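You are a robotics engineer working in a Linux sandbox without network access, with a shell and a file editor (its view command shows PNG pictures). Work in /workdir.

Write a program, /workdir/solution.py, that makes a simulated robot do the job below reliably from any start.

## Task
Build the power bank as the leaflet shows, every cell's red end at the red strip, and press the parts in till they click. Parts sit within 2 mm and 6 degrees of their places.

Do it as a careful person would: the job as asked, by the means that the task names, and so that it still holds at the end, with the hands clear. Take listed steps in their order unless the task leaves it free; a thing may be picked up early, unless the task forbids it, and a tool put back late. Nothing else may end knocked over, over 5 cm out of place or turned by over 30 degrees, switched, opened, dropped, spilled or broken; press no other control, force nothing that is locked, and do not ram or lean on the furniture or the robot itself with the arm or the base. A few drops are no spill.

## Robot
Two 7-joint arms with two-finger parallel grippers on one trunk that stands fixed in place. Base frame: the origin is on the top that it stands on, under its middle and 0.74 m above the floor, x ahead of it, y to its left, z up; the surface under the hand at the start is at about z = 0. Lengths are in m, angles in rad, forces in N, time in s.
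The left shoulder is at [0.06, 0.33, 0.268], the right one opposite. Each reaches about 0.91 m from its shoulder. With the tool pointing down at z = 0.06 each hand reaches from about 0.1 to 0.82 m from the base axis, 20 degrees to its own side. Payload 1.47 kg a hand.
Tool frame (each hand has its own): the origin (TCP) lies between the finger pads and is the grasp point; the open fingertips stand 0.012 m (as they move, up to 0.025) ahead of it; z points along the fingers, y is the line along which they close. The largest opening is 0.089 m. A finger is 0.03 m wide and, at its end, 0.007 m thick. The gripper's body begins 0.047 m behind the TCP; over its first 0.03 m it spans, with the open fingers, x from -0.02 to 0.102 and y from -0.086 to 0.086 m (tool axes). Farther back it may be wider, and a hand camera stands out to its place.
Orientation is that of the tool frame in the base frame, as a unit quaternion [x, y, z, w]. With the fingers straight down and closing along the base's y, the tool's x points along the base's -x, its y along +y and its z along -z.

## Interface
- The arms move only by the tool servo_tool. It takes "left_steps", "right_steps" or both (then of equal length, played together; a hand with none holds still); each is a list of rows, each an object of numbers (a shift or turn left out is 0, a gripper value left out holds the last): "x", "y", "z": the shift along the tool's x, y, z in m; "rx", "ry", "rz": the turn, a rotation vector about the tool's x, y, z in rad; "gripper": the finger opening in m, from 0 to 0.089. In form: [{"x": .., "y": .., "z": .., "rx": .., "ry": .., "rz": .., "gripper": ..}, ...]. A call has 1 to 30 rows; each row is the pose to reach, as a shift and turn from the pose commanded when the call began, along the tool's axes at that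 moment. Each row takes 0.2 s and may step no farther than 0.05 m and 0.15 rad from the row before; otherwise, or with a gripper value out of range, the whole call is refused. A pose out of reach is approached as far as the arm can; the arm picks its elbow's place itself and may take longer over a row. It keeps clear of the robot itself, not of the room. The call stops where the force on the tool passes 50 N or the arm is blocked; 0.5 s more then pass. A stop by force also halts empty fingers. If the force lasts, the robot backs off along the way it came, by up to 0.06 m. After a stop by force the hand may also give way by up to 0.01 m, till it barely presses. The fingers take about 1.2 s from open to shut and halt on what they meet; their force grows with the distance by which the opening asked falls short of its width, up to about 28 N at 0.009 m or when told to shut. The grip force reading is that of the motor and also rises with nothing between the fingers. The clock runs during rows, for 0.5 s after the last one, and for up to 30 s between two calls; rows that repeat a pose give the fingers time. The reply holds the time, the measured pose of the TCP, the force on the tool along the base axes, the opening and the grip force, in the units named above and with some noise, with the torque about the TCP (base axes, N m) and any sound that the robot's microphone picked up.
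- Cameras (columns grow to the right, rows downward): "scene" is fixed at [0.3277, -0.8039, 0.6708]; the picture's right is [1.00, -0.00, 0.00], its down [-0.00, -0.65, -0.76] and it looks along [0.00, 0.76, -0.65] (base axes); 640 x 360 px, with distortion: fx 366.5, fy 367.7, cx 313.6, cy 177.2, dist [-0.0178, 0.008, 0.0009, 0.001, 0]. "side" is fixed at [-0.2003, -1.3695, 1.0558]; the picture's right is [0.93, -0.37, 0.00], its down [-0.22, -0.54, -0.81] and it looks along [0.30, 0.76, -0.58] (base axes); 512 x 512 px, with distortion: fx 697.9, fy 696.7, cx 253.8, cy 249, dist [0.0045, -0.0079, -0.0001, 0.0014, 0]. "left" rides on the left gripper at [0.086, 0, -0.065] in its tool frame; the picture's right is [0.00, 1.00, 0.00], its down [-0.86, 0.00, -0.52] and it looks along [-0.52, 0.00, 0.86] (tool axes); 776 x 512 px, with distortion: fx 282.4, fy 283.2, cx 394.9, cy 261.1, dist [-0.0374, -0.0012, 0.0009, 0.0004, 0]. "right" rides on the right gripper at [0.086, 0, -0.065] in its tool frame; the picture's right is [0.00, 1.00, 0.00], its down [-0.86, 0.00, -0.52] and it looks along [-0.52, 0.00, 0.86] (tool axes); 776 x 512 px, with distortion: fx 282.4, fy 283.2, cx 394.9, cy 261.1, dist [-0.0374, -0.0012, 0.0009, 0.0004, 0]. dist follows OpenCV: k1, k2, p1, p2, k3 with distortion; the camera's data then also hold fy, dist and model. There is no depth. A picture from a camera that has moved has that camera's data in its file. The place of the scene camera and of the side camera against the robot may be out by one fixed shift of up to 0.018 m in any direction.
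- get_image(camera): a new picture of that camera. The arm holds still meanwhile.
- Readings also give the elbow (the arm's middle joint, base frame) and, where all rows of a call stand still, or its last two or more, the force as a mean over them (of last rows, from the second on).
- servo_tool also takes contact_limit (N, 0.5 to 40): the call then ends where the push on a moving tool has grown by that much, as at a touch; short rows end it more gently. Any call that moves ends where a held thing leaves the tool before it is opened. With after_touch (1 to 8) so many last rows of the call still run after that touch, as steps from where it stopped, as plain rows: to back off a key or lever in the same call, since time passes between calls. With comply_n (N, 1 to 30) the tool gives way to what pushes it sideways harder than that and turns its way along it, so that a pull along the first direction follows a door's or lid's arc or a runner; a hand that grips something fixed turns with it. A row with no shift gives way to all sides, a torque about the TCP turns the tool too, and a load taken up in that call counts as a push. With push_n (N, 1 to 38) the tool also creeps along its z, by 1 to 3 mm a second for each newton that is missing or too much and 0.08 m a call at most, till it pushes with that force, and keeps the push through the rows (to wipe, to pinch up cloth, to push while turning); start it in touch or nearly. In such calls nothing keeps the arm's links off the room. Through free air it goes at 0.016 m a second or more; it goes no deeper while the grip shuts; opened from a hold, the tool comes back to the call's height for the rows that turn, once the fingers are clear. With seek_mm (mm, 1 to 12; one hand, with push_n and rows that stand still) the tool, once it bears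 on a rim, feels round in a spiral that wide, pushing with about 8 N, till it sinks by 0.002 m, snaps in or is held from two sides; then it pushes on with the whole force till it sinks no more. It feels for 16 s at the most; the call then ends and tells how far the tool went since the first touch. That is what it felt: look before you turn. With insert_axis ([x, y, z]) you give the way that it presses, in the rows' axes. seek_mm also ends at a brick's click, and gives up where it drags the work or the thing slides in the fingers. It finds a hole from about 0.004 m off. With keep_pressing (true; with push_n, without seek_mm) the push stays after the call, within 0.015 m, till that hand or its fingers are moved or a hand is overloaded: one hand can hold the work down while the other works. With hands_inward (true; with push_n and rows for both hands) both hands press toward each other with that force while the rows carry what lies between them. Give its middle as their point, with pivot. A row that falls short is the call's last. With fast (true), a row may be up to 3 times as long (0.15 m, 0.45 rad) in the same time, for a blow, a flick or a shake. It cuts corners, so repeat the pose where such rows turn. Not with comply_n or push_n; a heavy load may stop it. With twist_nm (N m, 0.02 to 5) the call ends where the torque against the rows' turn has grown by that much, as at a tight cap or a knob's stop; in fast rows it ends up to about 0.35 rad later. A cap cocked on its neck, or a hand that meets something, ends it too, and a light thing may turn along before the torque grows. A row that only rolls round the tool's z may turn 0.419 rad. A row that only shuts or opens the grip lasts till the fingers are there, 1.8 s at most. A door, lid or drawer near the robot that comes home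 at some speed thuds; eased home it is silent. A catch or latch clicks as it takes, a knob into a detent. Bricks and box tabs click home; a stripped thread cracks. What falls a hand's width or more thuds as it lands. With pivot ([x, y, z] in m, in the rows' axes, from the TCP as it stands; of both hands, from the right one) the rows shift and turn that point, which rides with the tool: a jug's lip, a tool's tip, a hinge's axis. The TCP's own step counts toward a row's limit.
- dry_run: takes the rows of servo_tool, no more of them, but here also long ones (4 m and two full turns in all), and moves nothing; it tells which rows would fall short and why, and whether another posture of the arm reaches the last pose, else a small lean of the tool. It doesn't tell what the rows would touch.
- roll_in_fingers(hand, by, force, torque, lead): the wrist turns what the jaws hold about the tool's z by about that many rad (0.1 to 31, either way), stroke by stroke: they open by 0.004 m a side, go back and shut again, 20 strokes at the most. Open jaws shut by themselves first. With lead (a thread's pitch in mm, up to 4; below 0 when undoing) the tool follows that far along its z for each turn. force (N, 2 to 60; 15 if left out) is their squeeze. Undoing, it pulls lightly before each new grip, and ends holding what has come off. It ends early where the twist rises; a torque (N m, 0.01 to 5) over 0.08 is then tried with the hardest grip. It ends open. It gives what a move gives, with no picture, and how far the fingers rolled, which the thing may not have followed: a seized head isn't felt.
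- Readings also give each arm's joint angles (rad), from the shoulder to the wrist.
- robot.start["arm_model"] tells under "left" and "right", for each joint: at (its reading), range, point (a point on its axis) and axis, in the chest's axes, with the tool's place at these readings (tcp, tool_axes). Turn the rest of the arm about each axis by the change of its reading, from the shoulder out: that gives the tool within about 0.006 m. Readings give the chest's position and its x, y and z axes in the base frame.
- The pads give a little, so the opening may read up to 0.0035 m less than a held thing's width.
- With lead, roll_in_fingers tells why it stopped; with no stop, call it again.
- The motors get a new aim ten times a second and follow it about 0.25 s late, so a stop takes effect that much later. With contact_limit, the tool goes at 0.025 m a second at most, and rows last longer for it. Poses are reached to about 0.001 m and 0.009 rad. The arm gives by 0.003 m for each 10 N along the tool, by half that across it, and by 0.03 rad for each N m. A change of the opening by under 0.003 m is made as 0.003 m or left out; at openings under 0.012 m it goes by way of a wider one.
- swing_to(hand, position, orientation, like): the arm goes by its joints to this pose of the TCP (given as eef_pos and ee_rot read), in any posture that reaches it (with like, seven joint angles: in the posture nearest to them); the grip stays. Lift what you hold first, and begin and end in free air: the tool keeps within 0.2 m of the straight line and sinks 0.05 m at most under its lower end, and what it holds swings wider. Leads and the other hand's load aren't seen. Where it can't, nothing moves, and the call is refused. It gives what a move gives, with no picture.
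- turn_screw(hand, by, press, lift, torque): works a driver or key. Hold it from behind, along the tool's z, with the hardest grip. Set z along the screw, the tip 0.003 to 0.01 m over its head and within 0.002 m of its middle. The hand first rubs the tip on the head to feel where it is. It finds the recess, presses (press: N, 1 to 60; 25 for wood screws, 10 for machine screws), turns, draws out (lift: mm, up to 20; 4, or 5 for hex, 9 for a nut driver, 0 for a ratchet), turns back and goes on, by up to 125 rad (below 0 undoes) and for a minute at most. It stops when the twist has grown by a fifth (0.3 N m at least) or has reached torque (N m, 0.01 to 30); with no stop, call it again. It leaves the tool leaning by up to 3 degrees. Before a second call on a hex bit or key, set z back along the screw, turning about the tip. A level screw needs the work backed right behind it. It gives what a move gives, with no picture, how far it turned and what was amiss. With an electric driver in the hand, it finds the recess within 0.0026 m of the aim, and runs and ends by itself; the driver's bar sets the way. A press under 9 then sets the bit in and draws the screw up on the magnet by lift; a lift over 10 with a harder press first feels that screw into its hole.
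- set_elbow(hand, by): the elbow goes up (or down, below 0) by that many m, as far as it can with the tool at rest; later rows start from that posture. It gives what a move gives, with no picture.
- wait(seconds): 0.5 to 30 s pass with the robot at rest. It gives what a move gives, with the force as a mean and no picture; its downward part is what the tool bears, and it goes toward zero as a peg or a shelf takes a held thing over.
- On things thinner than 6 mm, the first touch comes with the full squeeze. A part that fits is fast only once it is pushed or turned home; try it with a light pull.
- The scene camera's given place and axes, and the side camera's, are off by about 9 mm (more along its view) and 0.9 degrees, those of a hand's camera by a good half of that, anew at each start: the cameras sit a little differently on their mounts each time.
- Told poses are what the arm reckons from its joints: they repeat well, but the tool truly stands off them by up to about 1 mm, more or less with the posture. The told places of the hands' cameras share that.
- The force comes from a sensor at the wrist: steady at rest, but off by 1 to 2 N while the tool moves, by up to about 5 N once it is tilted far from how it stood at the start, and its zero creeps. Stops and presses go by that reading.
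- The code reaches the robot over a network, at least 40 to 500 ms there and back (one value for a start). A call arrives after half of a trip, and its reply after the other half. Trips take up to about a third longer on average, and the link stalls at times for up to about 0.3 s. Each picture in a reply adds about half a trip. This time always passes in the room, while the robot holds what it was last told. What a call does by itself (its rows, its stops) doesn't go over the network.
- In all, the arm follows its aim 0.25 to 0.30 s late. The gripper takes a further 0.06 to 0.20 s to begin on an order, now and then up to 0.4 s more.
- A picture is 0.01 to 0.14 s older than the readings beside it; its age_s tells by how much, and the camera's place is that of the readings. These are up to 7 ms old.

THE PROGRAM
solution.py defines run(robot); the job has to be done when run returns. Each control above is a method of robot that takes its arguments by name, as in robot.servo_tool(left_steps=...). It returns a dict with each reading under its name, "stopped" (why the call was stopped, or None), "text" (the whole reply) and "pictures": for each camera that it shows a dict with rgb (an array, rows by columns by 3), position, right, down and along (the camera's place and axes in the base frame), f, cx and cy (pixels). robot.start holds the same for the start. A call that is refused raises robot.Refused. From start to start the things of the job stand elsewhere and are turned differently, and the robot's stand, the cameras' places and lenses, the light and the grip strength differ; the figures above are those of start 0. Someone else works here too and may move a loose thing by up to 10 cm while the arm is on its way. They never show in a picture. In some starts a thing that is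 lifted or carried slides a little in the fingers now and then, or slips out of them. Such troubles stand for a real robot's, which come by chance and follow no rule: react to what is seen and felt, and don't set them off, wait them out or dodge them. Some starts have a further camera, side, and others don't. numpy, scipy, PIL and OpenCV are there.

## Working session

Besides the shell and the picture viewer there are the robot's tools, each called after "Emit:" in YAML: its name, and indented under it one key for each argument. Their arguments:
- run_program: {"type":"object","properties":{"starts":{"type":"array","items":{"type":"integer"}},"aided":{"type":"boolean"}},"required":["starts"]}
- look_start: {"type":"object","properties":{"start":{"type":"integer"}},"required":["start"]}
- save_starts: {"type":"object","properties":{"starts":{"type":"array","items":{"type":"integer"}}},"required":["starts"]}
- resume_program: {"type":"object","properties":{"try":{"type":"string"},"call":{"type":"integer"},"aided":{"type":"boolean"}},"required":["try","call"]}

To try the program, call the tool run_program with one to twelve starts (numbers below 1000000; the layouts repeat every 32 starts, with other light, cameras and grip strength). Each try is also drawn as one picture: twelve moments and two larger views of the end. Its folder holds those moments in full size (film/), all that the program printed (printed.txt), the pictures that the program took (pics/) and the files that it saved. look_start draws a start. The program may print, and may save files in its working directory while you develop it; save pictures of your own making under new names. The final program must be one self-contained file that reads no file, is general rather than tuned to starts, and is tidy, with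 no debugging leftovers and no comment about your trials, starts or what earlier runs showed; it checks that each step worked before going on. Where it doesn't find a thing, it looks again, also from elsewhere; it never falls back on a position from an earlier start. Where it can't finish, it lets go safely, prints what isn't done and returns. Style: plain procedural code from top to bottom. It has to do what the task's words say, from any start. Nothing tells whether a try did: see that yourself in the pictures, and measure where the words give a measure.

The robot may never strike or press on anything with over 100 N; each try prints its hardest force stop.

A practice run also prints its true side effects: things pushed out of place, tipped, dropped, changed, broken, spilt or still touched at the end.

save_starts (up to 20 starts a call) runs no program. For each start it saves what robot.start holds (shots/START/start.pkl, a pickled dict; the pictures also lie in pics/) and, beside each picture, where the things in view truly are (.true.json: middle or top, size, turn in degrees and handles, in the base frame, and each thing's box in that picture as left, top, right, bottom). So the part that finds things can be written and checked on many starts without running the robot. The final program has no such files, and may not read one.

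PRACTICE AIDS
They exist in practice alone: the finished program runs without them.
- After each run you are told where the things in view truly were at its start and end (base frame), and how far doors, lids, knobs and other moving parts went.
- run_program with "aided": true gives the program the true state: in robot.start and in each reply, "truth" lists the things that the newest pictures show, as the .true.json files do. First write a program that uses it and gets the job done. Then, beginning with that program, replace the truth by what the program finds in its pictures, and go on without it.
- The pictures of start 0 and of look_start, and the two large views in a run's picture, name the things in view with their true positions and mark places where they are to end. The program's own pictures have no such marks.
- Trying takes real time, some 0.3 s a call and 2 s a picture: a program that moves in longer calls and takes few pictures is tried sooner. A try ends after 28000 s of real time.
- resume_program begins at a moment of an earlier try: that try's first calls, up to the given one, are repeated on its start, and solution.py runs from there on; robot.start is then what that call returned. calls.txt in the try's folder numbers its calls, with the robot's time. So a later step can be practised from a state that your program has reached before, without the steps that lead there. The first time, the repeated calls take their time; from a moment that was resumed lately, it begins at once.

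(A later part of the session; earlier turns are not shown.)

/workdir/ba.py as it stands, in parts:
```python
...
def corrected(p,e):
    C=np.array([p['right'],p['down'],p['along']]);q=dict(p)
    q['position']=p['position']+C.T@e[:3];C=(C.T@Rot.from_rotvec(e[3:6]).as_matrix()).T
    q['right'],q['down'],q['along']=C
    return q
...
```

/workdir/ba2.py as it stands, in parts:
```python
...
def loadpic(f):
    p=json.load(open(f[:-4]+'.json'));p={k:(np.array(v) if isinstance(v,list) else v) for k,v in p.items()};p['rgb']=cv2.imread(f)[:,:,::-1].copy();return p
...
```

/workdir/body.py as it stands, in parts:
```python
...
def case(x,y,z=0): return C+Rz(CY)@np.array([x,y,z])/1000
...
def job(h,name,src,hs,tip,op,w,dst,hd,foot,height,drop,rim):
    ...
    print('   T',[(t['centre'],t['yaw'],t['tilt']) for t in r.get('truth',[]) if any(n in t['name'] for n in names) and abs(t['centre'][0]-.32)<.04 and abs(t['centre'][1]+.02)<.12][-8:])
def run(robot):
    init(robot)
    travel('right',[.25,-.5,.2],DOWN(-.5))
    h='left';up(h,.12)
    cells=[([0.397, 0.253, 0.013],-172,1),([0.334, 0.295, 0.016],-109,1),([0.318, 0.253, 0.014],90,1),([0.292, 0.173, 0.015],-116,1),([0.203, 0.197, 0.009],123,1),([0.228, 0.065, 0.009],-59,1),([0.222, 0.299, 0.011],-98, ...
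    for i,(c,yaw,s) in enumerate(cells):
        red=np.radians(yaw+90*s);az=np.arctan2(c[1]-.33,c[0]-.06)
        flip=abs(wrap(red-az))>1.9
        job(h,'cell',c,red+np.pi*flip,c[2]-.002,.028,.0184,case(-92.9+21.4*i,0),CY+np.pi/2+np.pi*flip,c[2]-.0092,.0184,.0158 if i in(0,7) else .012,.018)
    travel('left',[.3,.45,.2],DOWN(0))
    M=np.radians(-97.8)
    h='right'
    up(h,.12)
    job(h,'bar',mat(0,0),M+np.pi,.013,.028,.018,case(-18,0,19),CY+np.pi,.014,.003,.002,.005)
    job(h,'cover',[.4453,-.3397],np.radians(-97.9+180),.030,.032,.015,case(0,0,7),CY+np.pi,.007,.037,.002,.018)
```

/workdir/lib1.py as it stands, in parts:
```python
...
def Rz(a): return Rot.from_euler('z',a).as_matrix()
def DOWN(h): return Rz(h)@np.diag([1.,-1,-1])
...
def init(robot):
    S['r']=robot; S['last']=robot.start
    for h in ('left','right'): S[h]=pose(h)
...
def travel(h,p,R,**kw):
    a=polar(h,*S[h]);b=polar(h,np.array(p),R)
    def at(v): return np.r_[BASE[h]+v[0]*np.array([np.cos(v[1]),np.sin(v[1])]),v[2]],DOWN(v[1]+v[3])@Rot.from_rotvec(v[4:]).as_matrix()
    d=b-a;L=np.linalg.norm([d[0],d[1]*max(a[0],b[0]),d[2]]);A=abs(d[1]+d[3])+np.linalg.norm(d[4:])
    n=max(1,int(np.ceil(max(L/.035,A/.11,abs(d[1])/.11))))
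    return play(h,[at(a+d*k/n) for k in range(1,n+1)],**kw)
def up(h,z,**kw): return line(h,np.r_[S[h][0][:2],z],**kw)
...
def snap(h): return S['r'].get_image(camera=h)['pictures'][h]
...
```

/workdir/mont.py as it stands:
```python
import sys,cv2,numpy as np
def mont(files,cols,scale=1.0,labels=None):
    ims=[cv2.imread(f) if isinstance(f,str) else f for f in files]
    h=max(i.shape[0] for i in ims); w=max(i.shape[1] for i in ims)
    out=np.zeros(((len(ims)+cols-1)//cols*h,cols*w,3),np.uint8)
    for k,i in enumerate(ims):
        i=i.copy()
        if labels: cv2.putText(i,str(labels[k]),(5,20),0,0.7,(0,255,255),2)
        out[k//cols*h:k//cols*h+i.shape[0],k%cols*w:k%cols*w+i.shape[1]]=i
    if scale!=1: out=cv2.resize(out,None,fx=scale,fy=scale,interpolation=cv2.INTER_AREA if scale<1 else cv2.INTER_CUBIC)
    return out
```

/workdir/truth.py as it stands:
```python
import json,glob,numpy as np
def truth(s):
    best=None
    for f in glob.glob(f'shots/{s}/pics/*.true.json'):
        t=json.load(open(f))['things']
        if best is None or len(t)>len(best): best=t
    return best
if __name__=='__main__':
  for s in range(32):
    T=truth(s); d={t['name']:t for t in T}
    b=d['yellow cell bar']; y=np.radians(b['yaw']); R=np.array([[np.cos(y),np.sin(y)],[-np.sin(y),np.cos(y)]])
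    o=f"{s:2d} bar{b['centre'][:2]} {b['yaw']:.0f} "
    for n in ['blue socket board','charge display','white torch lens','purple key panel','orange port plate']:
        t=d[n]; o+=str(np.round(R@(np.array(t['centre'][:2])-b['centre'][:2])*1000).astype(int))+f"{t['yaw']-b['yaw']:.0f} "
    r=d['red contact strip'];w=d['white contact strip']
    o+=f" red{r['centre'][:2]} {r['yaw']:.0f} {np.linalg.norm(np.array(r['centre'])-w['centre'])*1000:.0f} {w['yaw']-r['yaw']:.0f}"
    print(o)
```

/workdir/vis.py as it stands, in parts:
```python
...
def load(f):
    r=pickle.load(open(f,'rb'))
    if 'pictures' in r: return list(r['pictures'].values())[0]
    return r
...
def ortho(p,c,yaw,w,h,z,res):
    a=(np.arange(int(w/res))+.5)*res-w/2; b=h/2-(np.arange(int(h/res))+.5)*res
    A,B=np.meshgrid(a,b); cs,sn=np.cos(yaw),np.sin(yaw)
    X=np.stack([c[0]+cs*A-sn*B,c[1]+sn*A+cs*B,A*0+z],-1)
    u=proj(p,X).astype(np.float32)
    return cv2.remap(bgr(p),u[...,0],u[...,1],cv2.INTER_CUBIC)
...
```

```bash
cd /workdir && ls runs; cat runs/011_start7*/printed.txt | cut -c1-220 | grep -v -e '^push\(10\|15\|20\).*  $' -e exact
```

```text
003_start7
004_start7
005_start7
006_start7
007_start7
008_start8
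009_start7
010_start7
011_start7
== cell
down l at [397.1 253.1  36.2] err [ 0.4  0.1 -0.1] [ 2.8  0.2 -2.4] F [ 0.3  0.  -0.4] op 0.0281 0.0  
grip l at [397.  253.2  36.2] err [0.3 0.2 0. ] [ 2.8  0.2 -2.4] F [ 0.4 -0.1 -0.2] op 0.018 28.0  
   T [([0.32, 0.072, 0.044], -90.0, 12)]
insert l at [320.2  72.1  63.5] err [-0.1  0.2  0.2] [ 0.  0. -3.] F [ 0.   0.  -0.7] op 0.018 27.6  
  above seat 16.0
   T [([0.321, 0.074, 0.024], -90.0, 6)]
 l at [320.7  71.5  57.3] err [ 0.3 -0.7  1.9] [ 0.  0. -3.] F [0.  0.  0.5] op 0.0 22.5 STOP 
  touch tipz-top -0.6000000000000033
push5 l at [320.9  71.6  57.2] err [ 0.5 -0.6 -0.1] [-2.  0. -3.] F [-2.2  0.8  6.6] op 0.0 22.2  
push15 l at [321.2  70.2  57.2] err [ 0.8 -2.   0. ] [-4. -2. -3.] F [-3.7  1.9 15.3] op 0.0 22.5  heard: snap
   T [([0.32, 0.073, 0.024], -90.0, 0)]
== cell
down l at [334.1 294.7  39.1] err [ 0.  -0.2 -0.2] [-1.6  2.3  4.3] F [ 0.2  0.1 -0.2] op 0.0281 0.1  
grip l at [333.9 294.6  38.1] err [-0.2 -0.4 -1. ] [-1.6  2.3  4.3] F [ 0.5 -0.2 -0.2] op 0.018 27.6  
   T [([0.321, 0.051, 0.045], -90.0, 11), ([0.32, 0.073, 0.024], -90.0, 0)]
insert l at [320.4  50.9  59.4] err [ 0.   0.2 -0.1] [-4.  2.  1.] F [ 0.2  0.1 -0.7] op 0.018 27.9  
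  above seat 11.9
   T [([0.321, 0.051, 0.024], -90.0, 11), ([0.32, 0.073, 0.024], -90.0, 0)]
 l at [320.2  50.6  57.3] err [-0.2 -0.2  1.9] [-4.  2.  1.] F [0.2 0.2 0.2] op 0.0 21.3 STOP 
  touch tipz-top -0.6000000000000033
push5 l at [320.3  50.4  57. ] err [-0.1 -0.4 -0.3] [-4.  2.  1.] F [-1.7  2.4  6.7] op 0.0 21.6  
push15 l at [320.4  50.2  56.8] err [-0.  -0.6 -0.1] [-6.  2.  1.] F [-5.2  4.1 16.3] op 0.0 21.6  heard: snap
   T [([0.32, 0.051, 0.024], -90.0, 12), ([0.32, 0.073, 0.024], -90.0, 0)]
== cell
down l at [318.  253.4  37.2] err [-0.  -0.  -0.1] [-4.  2.  0.] F [ 0.4 -0.1 -0.5] op 0.0281 0.0  
grip l at [318.1 253.3  37.3] err [ 0.1 -0.1  0.1] [-4.  2.  0.] F [ 0.5 -0.9 -0.1] op 0.018 27.4  
   T [([0.32, 0.051, 0.024], -90.0, 12), ([0.32, 0.073, 0.024], -90.0, 0), ([0.32, 0.03, 0.044], -90.0, 0)]
insert l at [320.   29.2  59. ] err [ 0.1 -0.1 -0.5] [ 2. -0.  1.] F [ 0.3  0.  -0.8] op 0.018 28.2  
  above seat 11.499999999999996
   T [([0.32, 0.051, 0.024], -90.0, 12), ([0.32, 0.073, 0.024], -90.0, 0), ([0.32, 0.03, 0.024], -90.0, 7)]
 l at [320.6  29.3  57.5] err [ 0.2 -0.1  2.1] [ 2. -0.  1.] F [0.1 0.2 0.5] op 0.0 22.6 STOP 
  touch tipz-top -0.3999999999999976
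push5 l at [320.7  27.7  57.2] err [ 0.3 -1.7 -0.3] [ 0.  0. -1.] F [-1.9  0.6  6.5] op 0.0 23.4  
push15 l at [321.1  27.5  57.2] err [ 0.7 -1.9  0.1] [-2.  0. -1.] F [-2.9  3.  16. ] op 0.0 22.8  heard: snap
   T [([0.32, 0.052, 0.024], -90.0, 12), ([0.32, 0.073, 0.024], -90.0, 0), ([0.32, 0.03, 0.024], -90.0, 1)]
== cell
down l at [292.5 173.5  38.1] err [ 0.4  0.2 -0.2] [0.  0.  4.1] F [ 0.1  0.2 -0.3] op 0.0281 0.0  
grip l at [292.6 173.4  38.2] err [0.5 0.1 0.1] [0.  0.  4.1] F [ 0.1 -0.1 -0.2] op 0.018 27.9  
   T [([0.32, 0.052, 0.024], -90.0, 12), ([0.32, 0.073, 0.024], -90.0, 0), ([0.32, 0.03, 0.024], -90.0, 1), ([0.32, 0.008, 0.045], -92.0, 33)]
insert l at [321.    7.9  59.2] err [ 0.5 -0.1 -0.3] [-0. -4. -1.] F [ 0.2  0.  -0.9] op 0.018 27.5  
  above seat 11.700000000000003
   T [([0.32, 0.052, 0.024], -90.0, 12), ([0.32, 0.073, 0.024], -90.0, 0), ([0.32, 0.03, 0.024], -90.0, 1), ([0.321, 0.008, 0.024], -90.0, 37)]
 l at [320.1   7.4  57.1] err [-0.2 -0.5  1.7] [-0. -4. -3.] F [0.4 0.  0. ] op 0.0 21.4 STOP 
  touch tipz-top -0.800000000000002
push5 l at [320.3   6.9  56.9] err [-0.  -1.  -0.2] [-2. -2. -3.] F [-1.4  0.7  6.1] op 0.0 21.9  
push15 l at [320.5   6.6  56.8] err [ 0.2 -1.3  0. ] [-2. -2. -5.] F [-4.5  4.3 15.6] op 0.0 21.7  heard: snap
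   T [([0.32, 0.051, 0.024], -90.0, 12), ([0.32, 0.073, 0.024], -90.0, 0), ([0.32, 0.03, 0.024], -90.0, 1), ([0.32, 0.009, 0.024], -90.0, 34)]
== cell
down l at [203.3 197.5  31.7] err [ 0.2  0.2 -0.6] [-1.3 -2.5 -0.1] F [ 0.3  0.2 -0.5] op 0.0281 0.0  
grip l at [203.2 197.6  31.7] err [0.1 0.3 0. ] [-1.3 -2.5 -0.1] F [ 0.1  0.1 -0.5] op 0.018 28.0  
   T [([0.32, 0.051, 0.024], -90.0, 12), ([0.32, 0.073, 0.024], -90.0, 0), ([0.32, 0.03, 0.024], -90.0, 1), ([0.32, 0.009, 0.024], -90.0, 34), ([0.321, -0.014, 0.045], -90.0, 2)]
insert l at [320.5 -14.   59.9] err [ 0.5 -0.1  0.4] [2. 2. 3.] F [ 0.2  0.2 -1.1] op 0.018 27.8  
  above seat 12.400000000000002
   T [([0.32, 0.051, 0.024], -90.0, 12), ([0.32, 0.073, 0.024], -90.0, 0), ([0.32, 0.03, 0.024], -90.0, 1), ([0.32, 0.009, 0.024], -90.0, 34), ([0.321, -0.013, 0.024], -90.0, 12)]
 l at [320.3 -13.5  57. ] err [0.2 0.1 1.6] [2. 2. 3.] F [ 0.6  0.2 -0.2] op 0.0 22.4 STOP 
  touch tipz-top -0.899999999999998
push5 l at [320.6 -14.2  56.9] err [ 0.5 -0.6 -0.1] [2. 4. 3.] F [-1.8  2.6  7. ] op 0.0 21.6  
push15 l at [320.7 -14.2  56.7] err [ 0.6 -0.6 -0.1] [0. 4. 3.] F [-2.5  4.  14.4] op 0.0 22.1  heard: snap
   T [([0.32, 0.051, 0.024], -90.0, 12), ([0.32, 0.073, 0.024], -90.0, 0), ([0.32, 0.03, 0.024], -90.0, 1), ([0.32, 0.008, 0.024], -90.0, 34), ([0.32, -0.013, 0.024], -90.0, 11)]
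== cell
down l at [228.2  64.7  31.7] err [ 0.2 -0.2 -0.6] [-1.9 -0.5 -2.6] F [ 0.   0.2 -0.7] op 0.0281 0.1  
grip l at [228.3  64.6  31.8] err [ 0.3 -0.3  0.1] [-1.9 -0.5 -2.6] F [ 0.   0.  -0.7] op 0.018 28.1  
   T [([0.32, 0.051, 0.024], -90.0, 12), ([0.32, 0.073, 0.024], -90.0, 0), ([0.32, 0.03, 0.024], -90.0, 1), ([0.32, 0.008, 0.024], -90.0, 34), ([0.32, -0.013, 0.024], -90.0, 11), ([0.321, -0.035, 0.045], -90.0, 11)]
insert l at [321.  -35.5  59.5] err [ 0.4 -0.3  0. ] [ 0.  0. -1.] F [ 0.1  0.  -1.2] op 0.018 27.6  
  above seat 11.999999999999996
   T [([0.32, 0.051, 0.024], -90.0, 12), ([0.32, 0.073, 0.024], -90.0, 0), ([0.32, 0.03, 0.024], -90.0, 1), ([0.32, 0.008, 0.024], -90.0, 34), ([0.32, -0.013, 0.024], -90.0, 11), ([0.321, -0.035, 0.024], -90.0, 14)]
 l at [319.8 -34.9  57.2] err [-0.2 -0.3  1.8] [ 0.  0. -1.] F [ 0.3 -0.2  0. ] op 0.0 21.8 STOP 
  touch tipz-top -0.6999999999999993
push5 l at [319.8 -35.2  56.9] err [-0.2 -0.6 -0.3] [0. 2. 1.] F [-2.   2.8  7.3] op 0.0 22.2  
push15 l at [319.9 -35.2  56.7] err [-0.1 -0.6 -0.1] [0. 4. 1.] F [-4.6  6.1 15.9] op 0.0 21.7  heard: snap
   T [([0.32, 0.051, 0.024], -90.0, 12), ([0.32, 0.073, 0.024], -90.0, 0), ([0.32, 0.03, 0.024], -90.0, 1), ([0.32, 0.008, 0.024], -90.0, 34), ([0.32, -0.013, 0.024], -90.0, 11), ([0.32, -0.034, 0.024], -90.0, 11)]
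== cell
down l at [223.5 298.7  56.2] err [ 1.7 -0.3 21.9] [-3.7  4.3  3.6] F [ 0.2  0.1 -0.7] op 0.0281 0.0  left hand out of reach, approached as far as the arm can: row 2 (row 2: joint 2, 4 at its end (1 is at the shoulder); 
grip l at [223.5 298.7  56.2] err [ 1.7 -0.3  0. ] [-3.7  4.3  3.6] F [ 0.2 -0.1 -0.5] op 0.0 22.4  
   T [([0.32, 0.051, 0.024], -90.0, 12), ([0.32, 0.073, 0.024], -90.0, 0), ([0.32, 0.03, 0.024], -90.0, 1), ([0.32, 0.008, 0.024], -90.0, 34), ([0.32, -0.013, 0.024], -90.0, 11), ([0.32, -0.034, 0.024], -90.0, 11)]
insert l at [320.6 -56.2  59.2] err [ 0.5 -0.1 -0.3] [-2.  2.  3.] F [ 0.2  0.  -0.4] op 0.0 22.7  
  above seat 11.700000000000003
   T [([0.32, 0.051, 0.024], -90.0, 12), ([0.32, 0.073, 0.024], -90.0, 0), ([0.32, 0.03, 0.024], -90.0, 1), ([0.32, 0.008, 0.024], -90.0, 34), ([0.32, -0.013, 0.024], -90.0, 11), ([0.32, -0.034, 0.024], -90.0, 11)]
  touch tipz-top -3.2000000000000015
push5 l at [319.8 -56.2  47.7] err [-0.5 -0.2 -7. ] [-2.  2.  3.] F [-0.1 -0.1 -0.5] op 0.0 22.8  
push28 l at [320.  -56.4  41.6] err [-0.3 -0.4  0. ] [0. 0. 3.] F [-3.  13.6 28.2] op 0.0 22.0  
 l at [319.8 -55.6 105.7] err [-0.4  0.6 -4.3] [-4.  2.  3.] F [ 0.2 -0.2 -0.7] op 0.0 22.7  
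   T [([0.32, 0.052, 0.024], -90.0, 12), ([0.32, 0.073, 0.024], -90.0, 0), ([0.32, 0.03, 0.024], -90.0, 1), ([0.32, 0.009, 0.024], -90.0, 34), ([0.32, -0.012, 0.024], -90.0, 11), ([0.32, -0.034, 0.024], -90.0, 11)]
== cell
 l at [213.4 327.2 112.8] err [ 1.4 -0.8  2.8] [ 7.8 -1.9 -3.2] F [-0.1  0.2 -1. ] op 0.0281 0.0  
 l at [214.  327.6  79.5] err [ 2.  -0.4 16.5] [-0.5  6.3 -3.2] F [ 0.1  0.3 -0.7] op 0.0281 0.1  left hand out of reach, approached as far as the arm can: row 3 (row 3: joint 2, 4 at its end (1 is at the shoulder); shor
 l at [213.6 327.5  76.5] err [ 1.2 -0.4 16.5] [-0.5  6.3 -1.3] F [-0.1 -0.1 -0.6] op 0.0281 0.0  left hand out of reach, approached as far as the arm can: row 1 (row 1: joint 2, 4 at its end (1 is at the shoulder); shor
down l at [215.2 328.   71.7] err [ 1.6  0.5 39.4] [ 1.9  7.8 -0. ] F [ 0.1  0.  -0.5] op 0.0281 0.0  left hand out of reach, approached as far as the arm can: row 2 (row 2: joint 2, 4 at its end (1 is at the shoulder); 
grip l at [215.2 328.   71.7] err [ 1.4  0.5 -0. ] [ 1.9  7.8 -0. ] F [ 0.1 -0.1 -0.6] op 0.0 22.6  
   T [([0.32, 0.052, 0.024], -90.0, 12), ([0.32, 0.073, 0.024], -90.0, 0), ([0.32, 0.03, 0.024], -90.0, 1), ([0.32, 0.009, 0.024], -90.0, 34), ([0.32, -0.012, 0.024], -90.0, 11), ([0.32, -0.034, 0.024], -90.0, 11)]
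insert l at [320.5 -77.9  62.7] err [ 0.5  0.1 -0.6] [0. 8. 1.] F [-0.1 -0.2 -0.6] op 0.0 23.1  
  above seat 15.200000000000005
   T [([0.32, 0.052, 0.024], -90.0, 12), ([0.32, 0.073, 0.024], -90.0, 0), ([0.32, 0.03, 0.024], -90.0, 1), ([0.32, 0.009, 0.024], -90.0, 34), ([0.32, -0.012, 0.024], -90.0, 11), ([0.32, -0.034, 0.024], -90.0, 11)]
  touch tipz-top -2.2000000000000006
push5 l at [320.4 -78.   50.1] err [ 0.2 -0.2 -5.6] [0. 8. 1.] F [0.  2.1 3.3] op 0.0 22.3  
push28 l at [320.3 -78.5  49.8] err [ 0.1 -0.7  0. ] [-10.   4.   1.] F [-1.9 13.5 29.6] op 0.0 22.6  
 l at [319.8 -77.3 106.1] err [-0.3  0.3 -3.9] [0. 6. 3.] F [ 0.  -0.1 -0.8] op 0.0 22.9  
   T [([0.32, 0.051, 0.024], -90.0, 12), ([0.32, 0.073, 0.024], -90.0, 0), ([0.32, 0.03, 0.024], -90.0, 1), ([0.32, 0.009, 0.024], -90.0, 34), ([0.32, -0.013, 0.024], -90.0, 11), ([0.32, -0.034, 0.024], -90.0, 11)]
== bar
down r at [ 351.8 -327.3   37.6] err [-0.2 -0.3 -0.7] [-3.8  7.3 -1.1] F [-0.6 -0.2 -0.3] op 0.0281 0.1  
grip r at [ 351.7 -327.3   37.6] err [-0.3 -0.3  0. ] [-3.8  7.3 -1.1] F [-0.5 -0.2 -0.3] op 0.018 27.7  
   T [([0.32, -0.002, 0.044], -90.0, 1)]
insert r at [320.7  -2.9  60.8] err [ 0.6 -0.1  0.5] [-1.4  7.1 -1.8] F [ 0.2 -0.4 -0.1] op 0.018 28.2  
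  above seat 2.499999999999995
   T [([0.32, -0.001, 0.036], -90.0, 0)]
 r at [320.8  -2.4  61.8] err [0.5 0.4 2.8] [-1.4  9.9 -1.8] F [-0.2  0.   0.7] op 0.0 22.3 STOP 
  touch tipz-top 0.2999999999999947
push5 r at [320.9  -2.3  61.5] err [ 0.6  0.5 -0.3] [-1.4  7.1 -1.8] F [-1.8 -2.4  6.6] op 0.0 22.0  
push20 r at [320.9  -2.2  60.4] err [ 0.6  0.6 -0.6] [-1.4  7.1 -1.8] F [-5.3 -8.  20. ] op 0.0 22.3  heard: snap
   T [([0.32, -0.001, 0.035], -90.0, 0)]
== cover
down r at [ 445.  -339.8   55. ] err [-0.5  0.2 -0.3] [-5.3  6.   0.6] F [-0.6 -0.1  0. ] op 0.032 0.0  
grip r at [ 445.1 -339.8   55.1] err [-0.4  0.2  0.1] [-5.3  6.   0.6] F [-0.2 -0.1 -0.1] op 0.016 28.1  
   T []
insert r at [320.6 -20.3  81.9] err [0.9 0.5 9.6] [-4.2  7.1 -1.8] F [-0.3  0.2  0.6] op 0.016 28.2 STOP 
  above seat 11.6
   T []
 r at [320.7 -20.3  90.9] err [0.5 0.4 9.9] [-7.1  7.1 -1.8] F [-0.5 -0.4  0.5] op 0.0 20.3 STOP 
  touch tipz-top 7.39999999999999
push5 r at [320.9 -20.1  90.7] err [ 0.7  0.6 -0.2] [-5.7  5.7 -1.8] F [-1.3  0.   5.7] op 0.0 22.1  
push28 r at [320.9 -19.5  90. ] err [ 0.7  1.2 -0.2] [-17.    5.7  -4.6] F [-9.7 -7.9 29.5] op 0.0 21.9  
 r at [320.4 -20.6 106.8] err [ 0.2  0.1 -3.2] [-4.2  7.1 -1.8] F [-0.1 -0.1 -0.9] op 0.0 20.3  
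   T []
```

```bash
cd /workdir && ls runs/011_start7/film && python -c "
from vis import *
import glob
F=sorted(glob.glob('runs/011_start7/pics/*right.png'))[-8:]+sorted(glob.glob('runs/011_start7/pics/*left.png'))[17:18]
cv2.imwrite('v/m1.png',mont(F,3,0.85,labels=[f[-13:-10] for f in F]))
"
```

```text
00_0s.png
01_25s.png
02_58s.png
03_82s.png
04_105s.png
05_133s.png
06_189s.png
07_235s.png
08_291s.png
09_361s.png
10_497s.png
11_568s.png
```

View /workdir/v/m1.png

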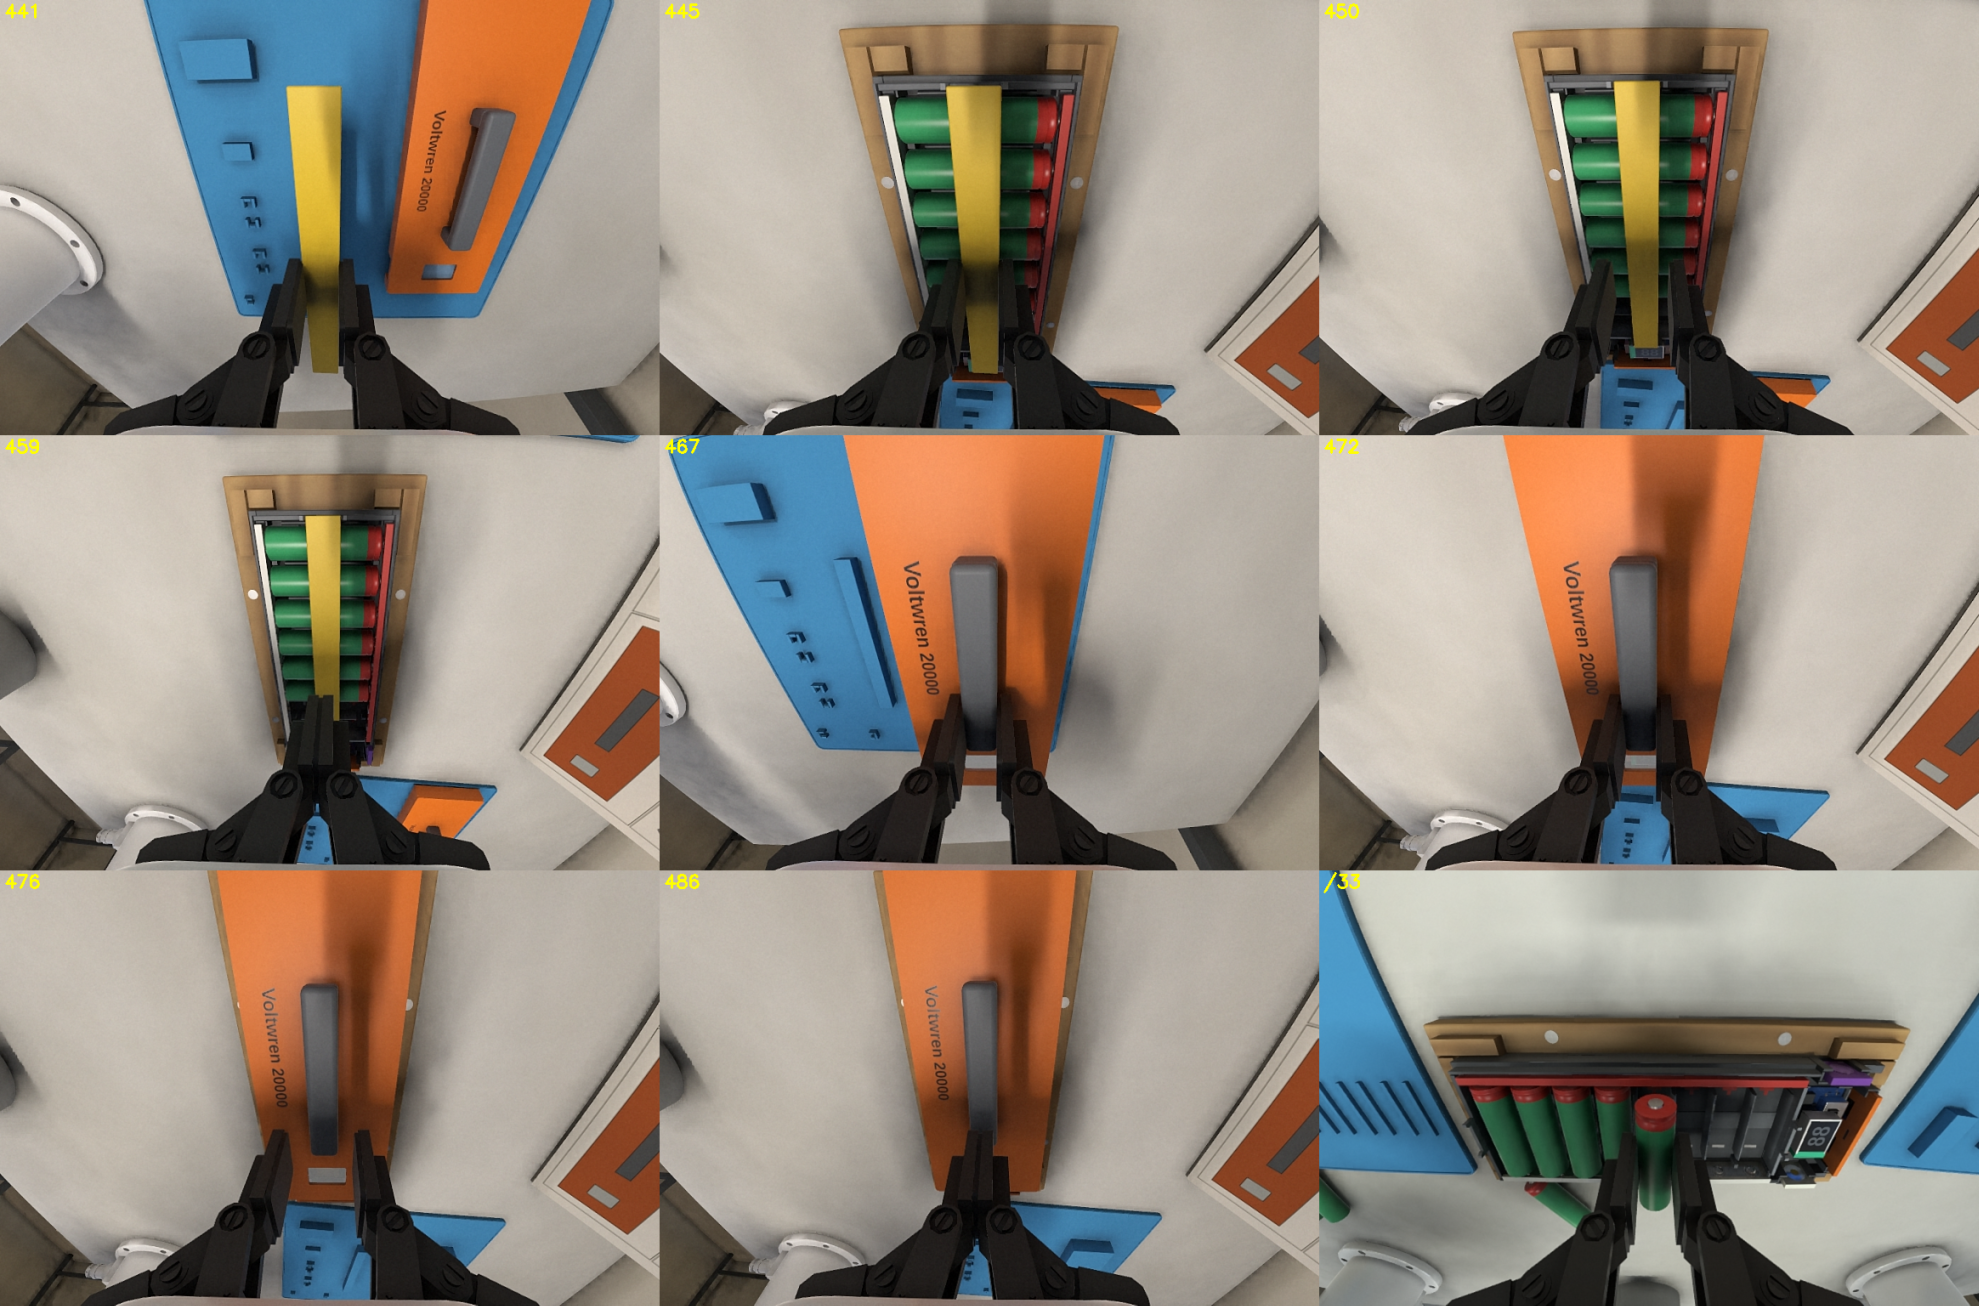

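View /workdir/runs/011_start7/film.png

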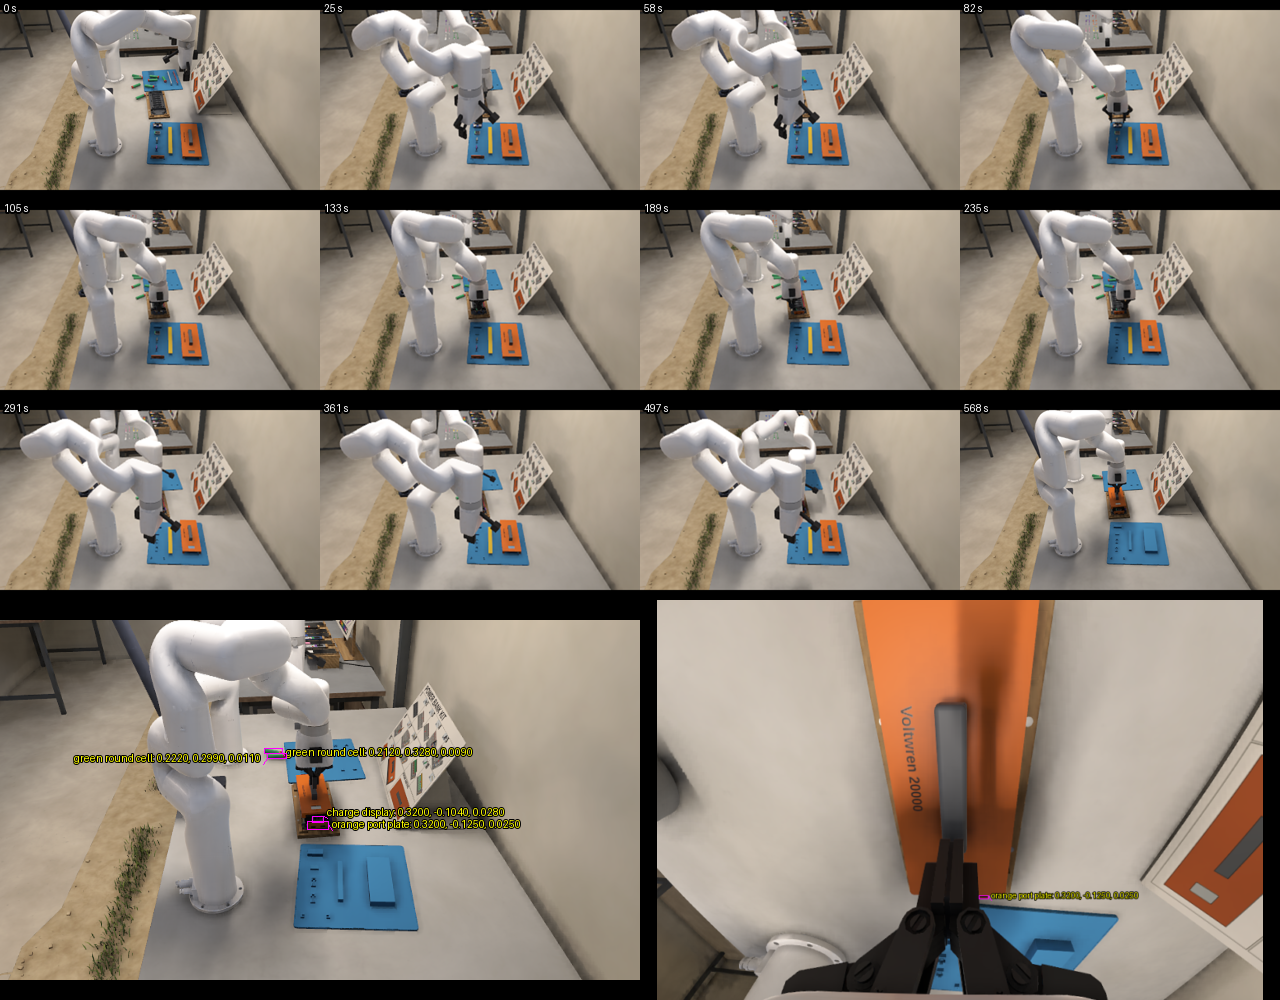

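```bash
cd /workdir && python - <<'E'
from ba2 import *
e=pickle.load(open('e7.pkl','rb'))
ims=[];lab=[]
for f in ['010_start7/pics/079','010_start7/pics/110','010_start7/pics/140','010_start7/pics/169','010_start7/pics/198','011_start7/pics/441']:
    p=corrected(loadpic('runs/'+f+'_right.png'),e)
    o=ortho(p,[.4453,-.3397],np.radians(-97.9),.3,.16,.0225,.0005)
    cv2.rectangle(o,(80,76),(520,244),(255,255,255),1);ims.append(o);lab.append(f[-3:])
for f in ['476','486']:
    p=corrected(loadpic('runs/011_start7/pics/'+f+'_right.png'),e)
    o=ortho(p,[.3202,-.0207],np.radians(-90),.3,.16,.043,.0005)
    cv2.rectangle(o,(80,76),(520,244),(255,255,255),1);ims.append(o);lab.append(f[-3:])
cv2.imwrite('v/m1.png',mont(ims,3,1,labels=lab))
E
```

```text
(no output)
```

View /workdir/v/m1.png

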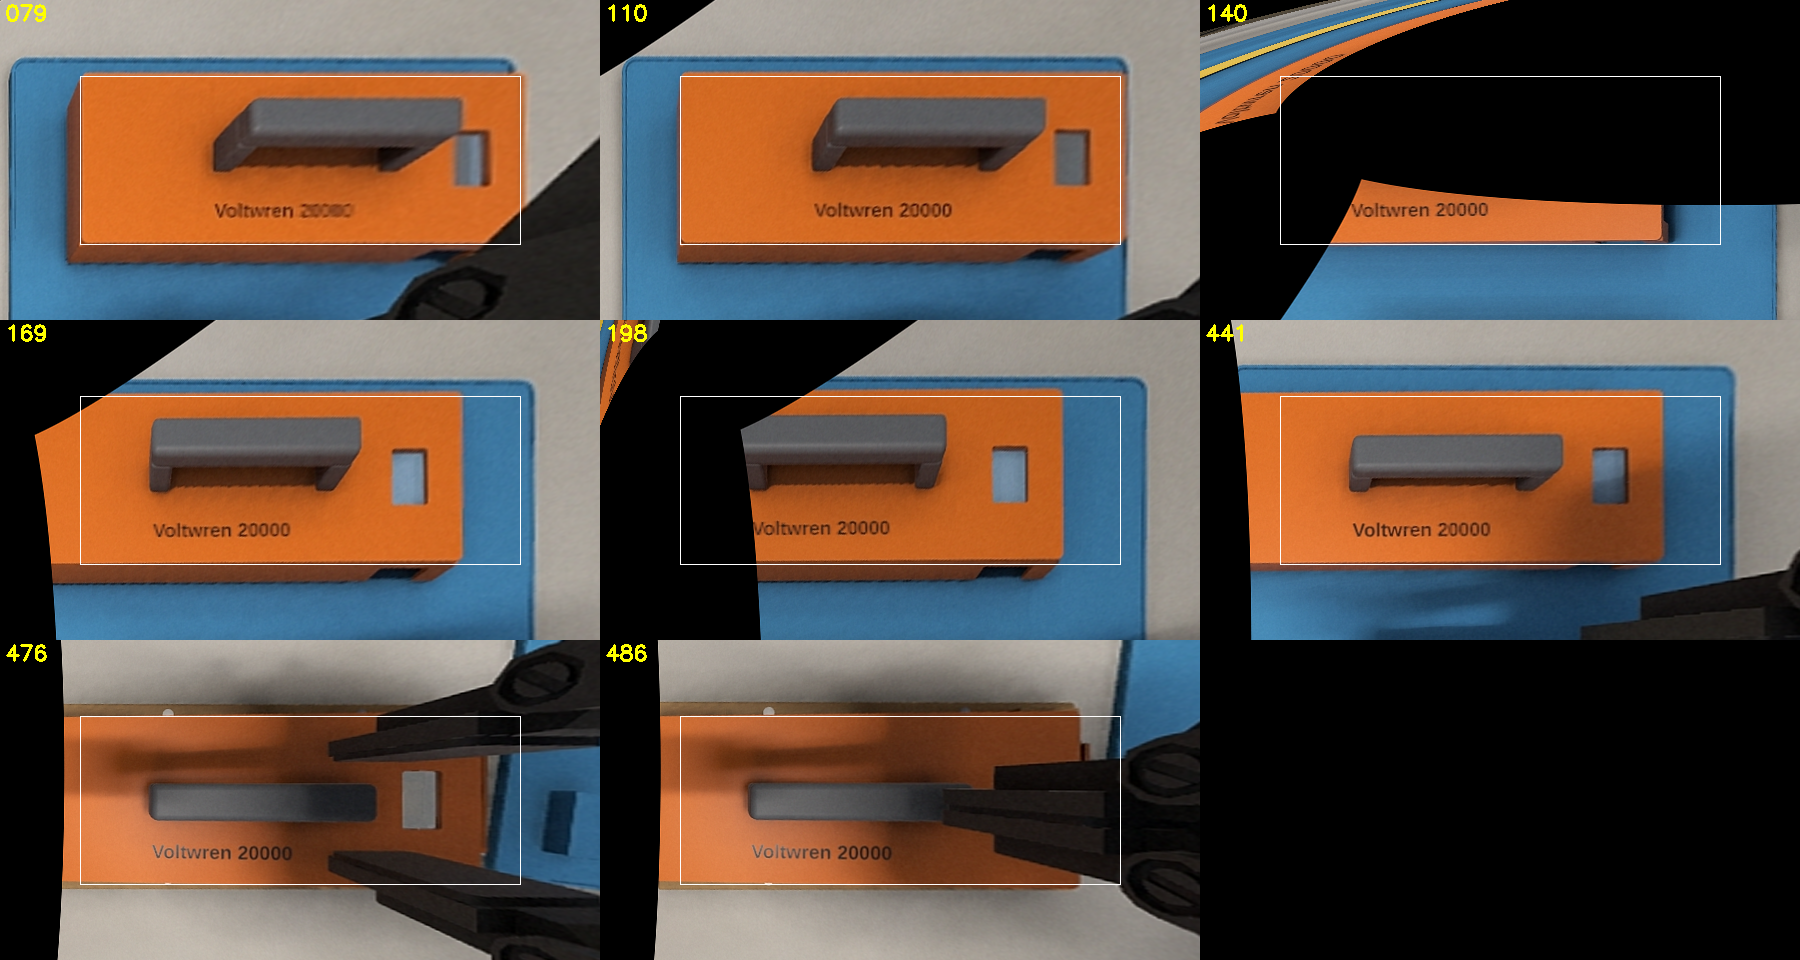

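```bash
cd /workdir && tail -28 runs/011_start7/calls.txt | tr '\n' ';' && python - <<'E'
s=open('body.py').read()
s=s[:s.index('def run')]
s+='''
def run(robot):
    init(robot)
    h='right'
    up(h,.12)
    c=np.array([.4453,-.3397,0])+Rz(np.radians(-97.9))@[-.0298,.0005,0]
    job(h,'cover',c,np.radians(-97.9+180),.030,.032,.015,case(0,0,7),CY+np.pi,.007,.037,.002,.018)
    travel(h,case(40,-30,130),DOWN(0));snap(h)
    travel(h,case(60,0,130),DOWN(np.pi/2));snap(h)
'''
open('body.py','w').write(s)
E
cat lib1.py body.py > solution.py
```

```text
410 536.4 s servo_tool;411 536.5 s get_image;412 539.9 s servo_tool;413 541.1 s servo_tool;414 542.1 s servo_tool;415 543.6 s servo_tool;416 545.0 s servo_tool;417 546.7 s servo_tool;418 547.5 s servo_tool;419 547.7 s get_image;420 550.7 s servo_tool;421 551.7 s servo_tool;422 552.8 s servo_tool;423 552.8 s get_image;424 555.0 s servo_tool;425 556.2 s servo_tool;426 557.3 s servo_tool;427 557.4 s get_image;428 558.9 s servo_tool;429 559.7 s servo_tool;430 561.0 s servo_tool;431 562.3 s servo_tool;432 563.6 s servo_tool;433 564.9 s servo_tool;434 566.1 s servo_tool;435 567.4 s servo_tool;436 568.2 s servo_tool;437 568.4 s get_image;
```

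Emit:
resume_program:
  try: "runs/011_start7"
  call: 411

```text
start 7: the program ran to its end; ended at 577 s after 31 calls; force stops 0; side effects: none; picture: runs/012_start7/film.png
truly, at the start (base frame, m): red contact strip middle [0.476, 0.271, 0.013], turned -90.0 degrees; white contact strip middle [0.436, 0.271, 0.013], turned -90.0 degrees; orange port plate middle [0.281, -0.428, 0.014], turned -98.0 degrees; white torch lens middle [0.288, -0.323, 0.014], turned -98.0 degrees; purple key panel middle [0.281, -0.374, 0.014], turned -98.0 degrees; green round cell middle [0.212, 0.328, 0.009], turned 63.0 degrees; green round cell middle [0.222, 0.299, 0.011], turned -98.0 degrees; green round cell middle [0.334, 0.295, 0.016], turned -109.0 degrees; green round cell middle [0.397, 0.253, 0.013], turned -172.0 degrees; green round cell middle [0.318, 0.253, 0.014], turned 90.0 degrees; green round cell middle [0.292, 0.173, 0.015], turned -116.0 degrees; green round cell middle [0.203, 0.197, 0.009], turned 123.0 degrees; green round cell middle [0.228, 0.065, 0.009], turned -59.0 degrees; blue socket board middle [0.303, -0.219, 0.02], turned -98.0 degrees; charge display middle [0.295, -0.273, 0.014], turned -98.0 degrees; yellow cell bar middle [0.352, -0.327, 0.016], turned -98.0 degrees
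truly, at the end (base frame, m): red contact strip middle [0.355, -0.001, 0.024], turned -90.0 degrees; white contact strip middle [0.285, -0.001, 0.024], turned -90.0 degrees; orange port plate middle [0.32, -0.125, 0.025], turned -90.0 degrees; white torch lens middle [0.282, -0.106, 0.025], turned -90.0 degrees; green round cell middle [0.212, 0.328, 0.009], turned 63.0 degrees; green round cell middle [0.222, 0.299, 0.011], turned -98.0 degrees; green round cell middle [0.32, 0.052, 0.024], turned -90.0 degrees; green round cell middle [0.32, 0.073, 0.024], turned -90.0 degrees; green round cell middle [0.32, 0.03, 0.024], turned -90.0 degrees; green round cell middle [0.32, 0.009, 0.024], turned -90.0 degrees; green round cell middle [0.32, -0.012, 0.024], turned -90.0 degrees; green round cell middle [0.32, -0.034, 0.024], turned -90.0 degrees; blue socket board middle [0.32, -0.106, 0.021], turned -90.0 degrees; charge display middle [0.32, -0.104, 0.028], turned -90.0 degrees; yellow cell bar middle [0.32, -0.001, 0.035], turned -90.0 degrees; orange power bank lid middle [0.32, -0.02, 0.042], turned -90.0 degrees
== cover
  exact [0.1 0.1 0.6] [ 0.2 -0.   0.7]
down r at [ 450.  -310.3   55.8] err [ 0.1 -0.   0.5] [-5.8 -2.4  1.9] F [-0.3 -0.1 -0.5] op 0.032 0.1  
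grip r at [ 449.9 -310.3   55.7] err [ 0.  -0.  -0.1] [-4.3 -1.1  1.9] F [-0.5 -0.2  0.1] op 0.016 28.1  
  exact [-0.1  0.2 -1.6] [-0.3  0.  -0.4]
   T []
insert r at [320.3 -20.6  73.8] err [0.1 0.2 1.5] [-5.7 -2.8 -1.8] F [-0.4  0.5  0.5] op 0.016 28.2 STOP 
  above seat 3.500000000000003
   T []
 r at [320.5 -20.7  85.8] err [ 0.1 -0.1  4.8] [-4.2 -4.2 -1.8] F [-0.1  0.2  0.4] op 0.0 22.2 STOP 
  touch tipz-top 2.3000000000000034
push5 r at [320.7 -20.3  85.6] err [ 0.3  0.3 -0.2] [-1.4 -4.2 -1.8] F [-2.3 -2.3  6.9] op 0.0 21.9  
push10 r at [320.8 -20.2  85.5] err [ 0.4  0.4 -0.1] [-1.4 -4.2 -1.8] F [-3.6 -2.  10.9] op 0.0 22.0  
push15 r at [320.8 -20.2  85.3] err [ 0.4  0.4 -0.2] [-1.4 -4.2 -1.8] F [-5.1 -3.8 15.5] op 0.0 21.8  
push20 r at [320.9 -20.   84.8] err [ 0.5  0.6 -0.5] [-4.2 -4.2 -1.8] F [-6.5 -5.4 20.2] op 0.0 21.6  
push28 r at [320.6 -20.6  84.1] err [ 0.2 -0.  -0.7] [-2.8 -2.8 -0.4] F [ -9.7 -11.2  28.7] op 0.0 21.8  heard: snap
   T []
```

```bash
cd /workdir && python - <<'E'
from truth import *
B={'L':np.array([.06,.33]),'R':np.array([.06,-.33])}
w=lambda a:(a+90)%180-90
for s in range(32):
    o=''
    T=truth(s)
    for t in T:
        c=np.array(t['centre'][:2]);r={k:np.linalg.norm(c-b) for k,b in B.items()};k=min(r,key=r.get);ko=max(r,key=r.get)
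        az=np.degrees(np.arctan2(*(c-B[k])[::-1]))
        n=t['name'].split()[-1];cl=t['yaw']+(0 if n in('cell','plate') else 90)
        if r[k]<.18: o+=f" {n}:{k}{r[k]*1000:.0f}/{w(cl-az):.0f}/{r[ko]*1000:.0f}"
        if np.linalg.norm(c-[-.03,0])<.2: o+=f" POLE{n}{c}"
        if n=='cell' and r['L']>.6: o+=f" far{c}"
    cs=[t for t in T if 'cell' in t['name'] and 'bar' not in t['name']]
    def seg(t): y=np.radians(t['yaw']+90);return np.array(t['centre'][:2])+np.linspace(-.028,.028,15)[:,None]*[np.cos(y),np.sin(y)]
    g=sorted(min(np.linalg.norm(seg(a)[:,None]-seg(b),axis=2).min() for b in cs if b is not a)*1000-18 for a in cs)
    print(s,len(cs),o,' gaps',np.round(g[::2]).astype(int),'z',max(t['centre'][2] for t in cs))
E
python -c "
from vis import *
cv2.imwrite('v/m1.png',mont(['shots/%d/pics/000_scene.png'%i for i in range(32)],5,0.62,labels=list(range(32))))
"
```

```text
0 8  cell:L165/-21/797 cell:L137/-85/749 display:R175/2/653  gaps [-1  2 16 16] z 0.014
1 8  POLElens[ 0.146 -0.044] cell:L166/58/825 cell:L171/71/741 POLEboard[0.132 0.06 ] POLEdisplay[0.139 0.005]  gaps [15 44 45 76] z 0.015
2 8  cell:L154/18/736 cell:L162/-37/551  gaps [15 16 33 43] z 0.016
3 8  plate:R173/-81/757 panel:R166/-9/708 cell:L164/66/657 cell:L130/64/557 POLEcell[0.116 0.013]  gaps [15 16 58 83] z 0.016
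4 8  cell:L140/78/693 cell:L150/86/524 POLEcell[0.146 0.002] board:R157/1/628 display:R168/20/682  gaps [17 35 43 54] z 0.016
5 8  plate:R146/65/646 panel:R170/-43/595 cell:L115/12/761  gaps [15 20 55 99] z 0.014
6 8  cell:L148/-76/794 cell:L117/-71/748 cell:L145/-81/643  gaps [ 9 19 44 66] z 0.014
7 8  cell:L152/64/675 cell:L165/-87/650  gaps [ 0 15 18 31] z 0.016
8 8   gaps [16 16 16 32] z 0.014
9 8  cell:L172/47/588 cell:L155/-49/518 POLEcell[0.154 0.055] POLEcell[ 0.101 -0.056]  gaps [16 16 31 68] z 0.014
10 8  POLElens[ 0.156 -0.057] cell:L145/-14/805 POLEboard[0.134 0.046] POLEdisplay[ 0.146 -0.008]  gaps [ 2 16 16 66] z 0.014
11 8  POLEcell[ 0.128 -0.037] cell:R124/87/536 board:R163/27/785  gaps [-4  4 24 38] z 0.014
12 8  cell:L142/-78/762  gaps [ 16  29  30 123] z 0.014
13 8  cell:L117/4/543  gaps [33 45 47 47] z 0.016
14 8  cell:L180/64/512 POLEcell[0.119 0.043] POLEcell[ 0.056 -0.134]  gaps [16 32 70 80] z 0.014
15 8  plate:R161/-57/760 lens:R129/-8/656 panel:R133/15/707 cell:L152/88/701 cell:L156/4/555 board:R176/-44/553 display:R144/-28/606  gaps [21 26 41 74] z 0.014
16 8  lens:R171/21/751 cell:L169/65/492 POLEcell[0.078 0.162] board:R166/-15/651 display:R161/4/703  gaps [17 20 26 64] z 0.016
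17 8  POLEcell[0.149 0.065] board:R176/34/789  gaps [11 16 44 80] z 0.015
18 8  lens:R162/41/770 cell:L162/5/519 board:R122/1/666 display:R136/25/721  gaps [10 25 42 78] z 0.015
19 8  plate:R168/-78/774 lens:R172/-24/686 panel:R158/-6/727 cell:L141/-1/752 cell:L106/-50/685 POLEcell[0.098 0.135]  gaps [ 5 16 28 44] z 0.014
20 8  POLEcell[0.142 0.051] POLEcell[ 0.066 -0.112] cell:R167/-78/540 cell:R157/26/507  gaps [16 22 35 39] z 0.014
21 8  cell:L164/47/503 cell:L137/27/606 POLEcell[0.147 0.016]  gaps [16 24 50 60] z 0.014
22 8  POLEcell[0.132 0.073] board:R160/24/765  gaps [16 32 50 65] z 0.014
23 8  POLEcell[0.119 0.113] POLEcell[0.11  0.051] cell:R145/43/516  gaps [ 8 16 26 63] z 0.015
24 8  POLEpanel[ 0.156 -0.071] cell:L127/12/775 cell:L142/79/673  gaps [16 19 29 88] z 0.014
25 8  cell:L124/-24/554 cell:L161/45/502 POLEcell[0.123 0.077]  gaps [ 8 13 24 35] z 0.014
26 8  plate:R138/-69/740 lens:R133/-24/640 panel:R121/-1/689 cell:L132/75/686 display:R161/-41/593  gaps [15 16 18 32] z 0.016
27 8  cell:L167/52/498 POLEcell[0.095 0.044] cell:R156/-30/537  gaps [11 32 38 78] z 0.016
28 8  POLEcell[ 0.093 -0.145]  gaps [16 31 41 63] z 0.015
29 8  cell:L165/64/670 cell:L160/-30/512 POLEcell[0.098 0.096]  gaps [16 16 39 44] z 0.015
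30 8  lens:R168/32/775 cell:L128/33/646 cell:L128/-16/591 POLEcell[ 0.153 -0.02 ] board:R142/-6/674 display:R147/16/727  gaps [ -3  15  56 108] z 0.014
31 8  cell:L116/19/657  gaps [17 23 31 89] z 0.016
```

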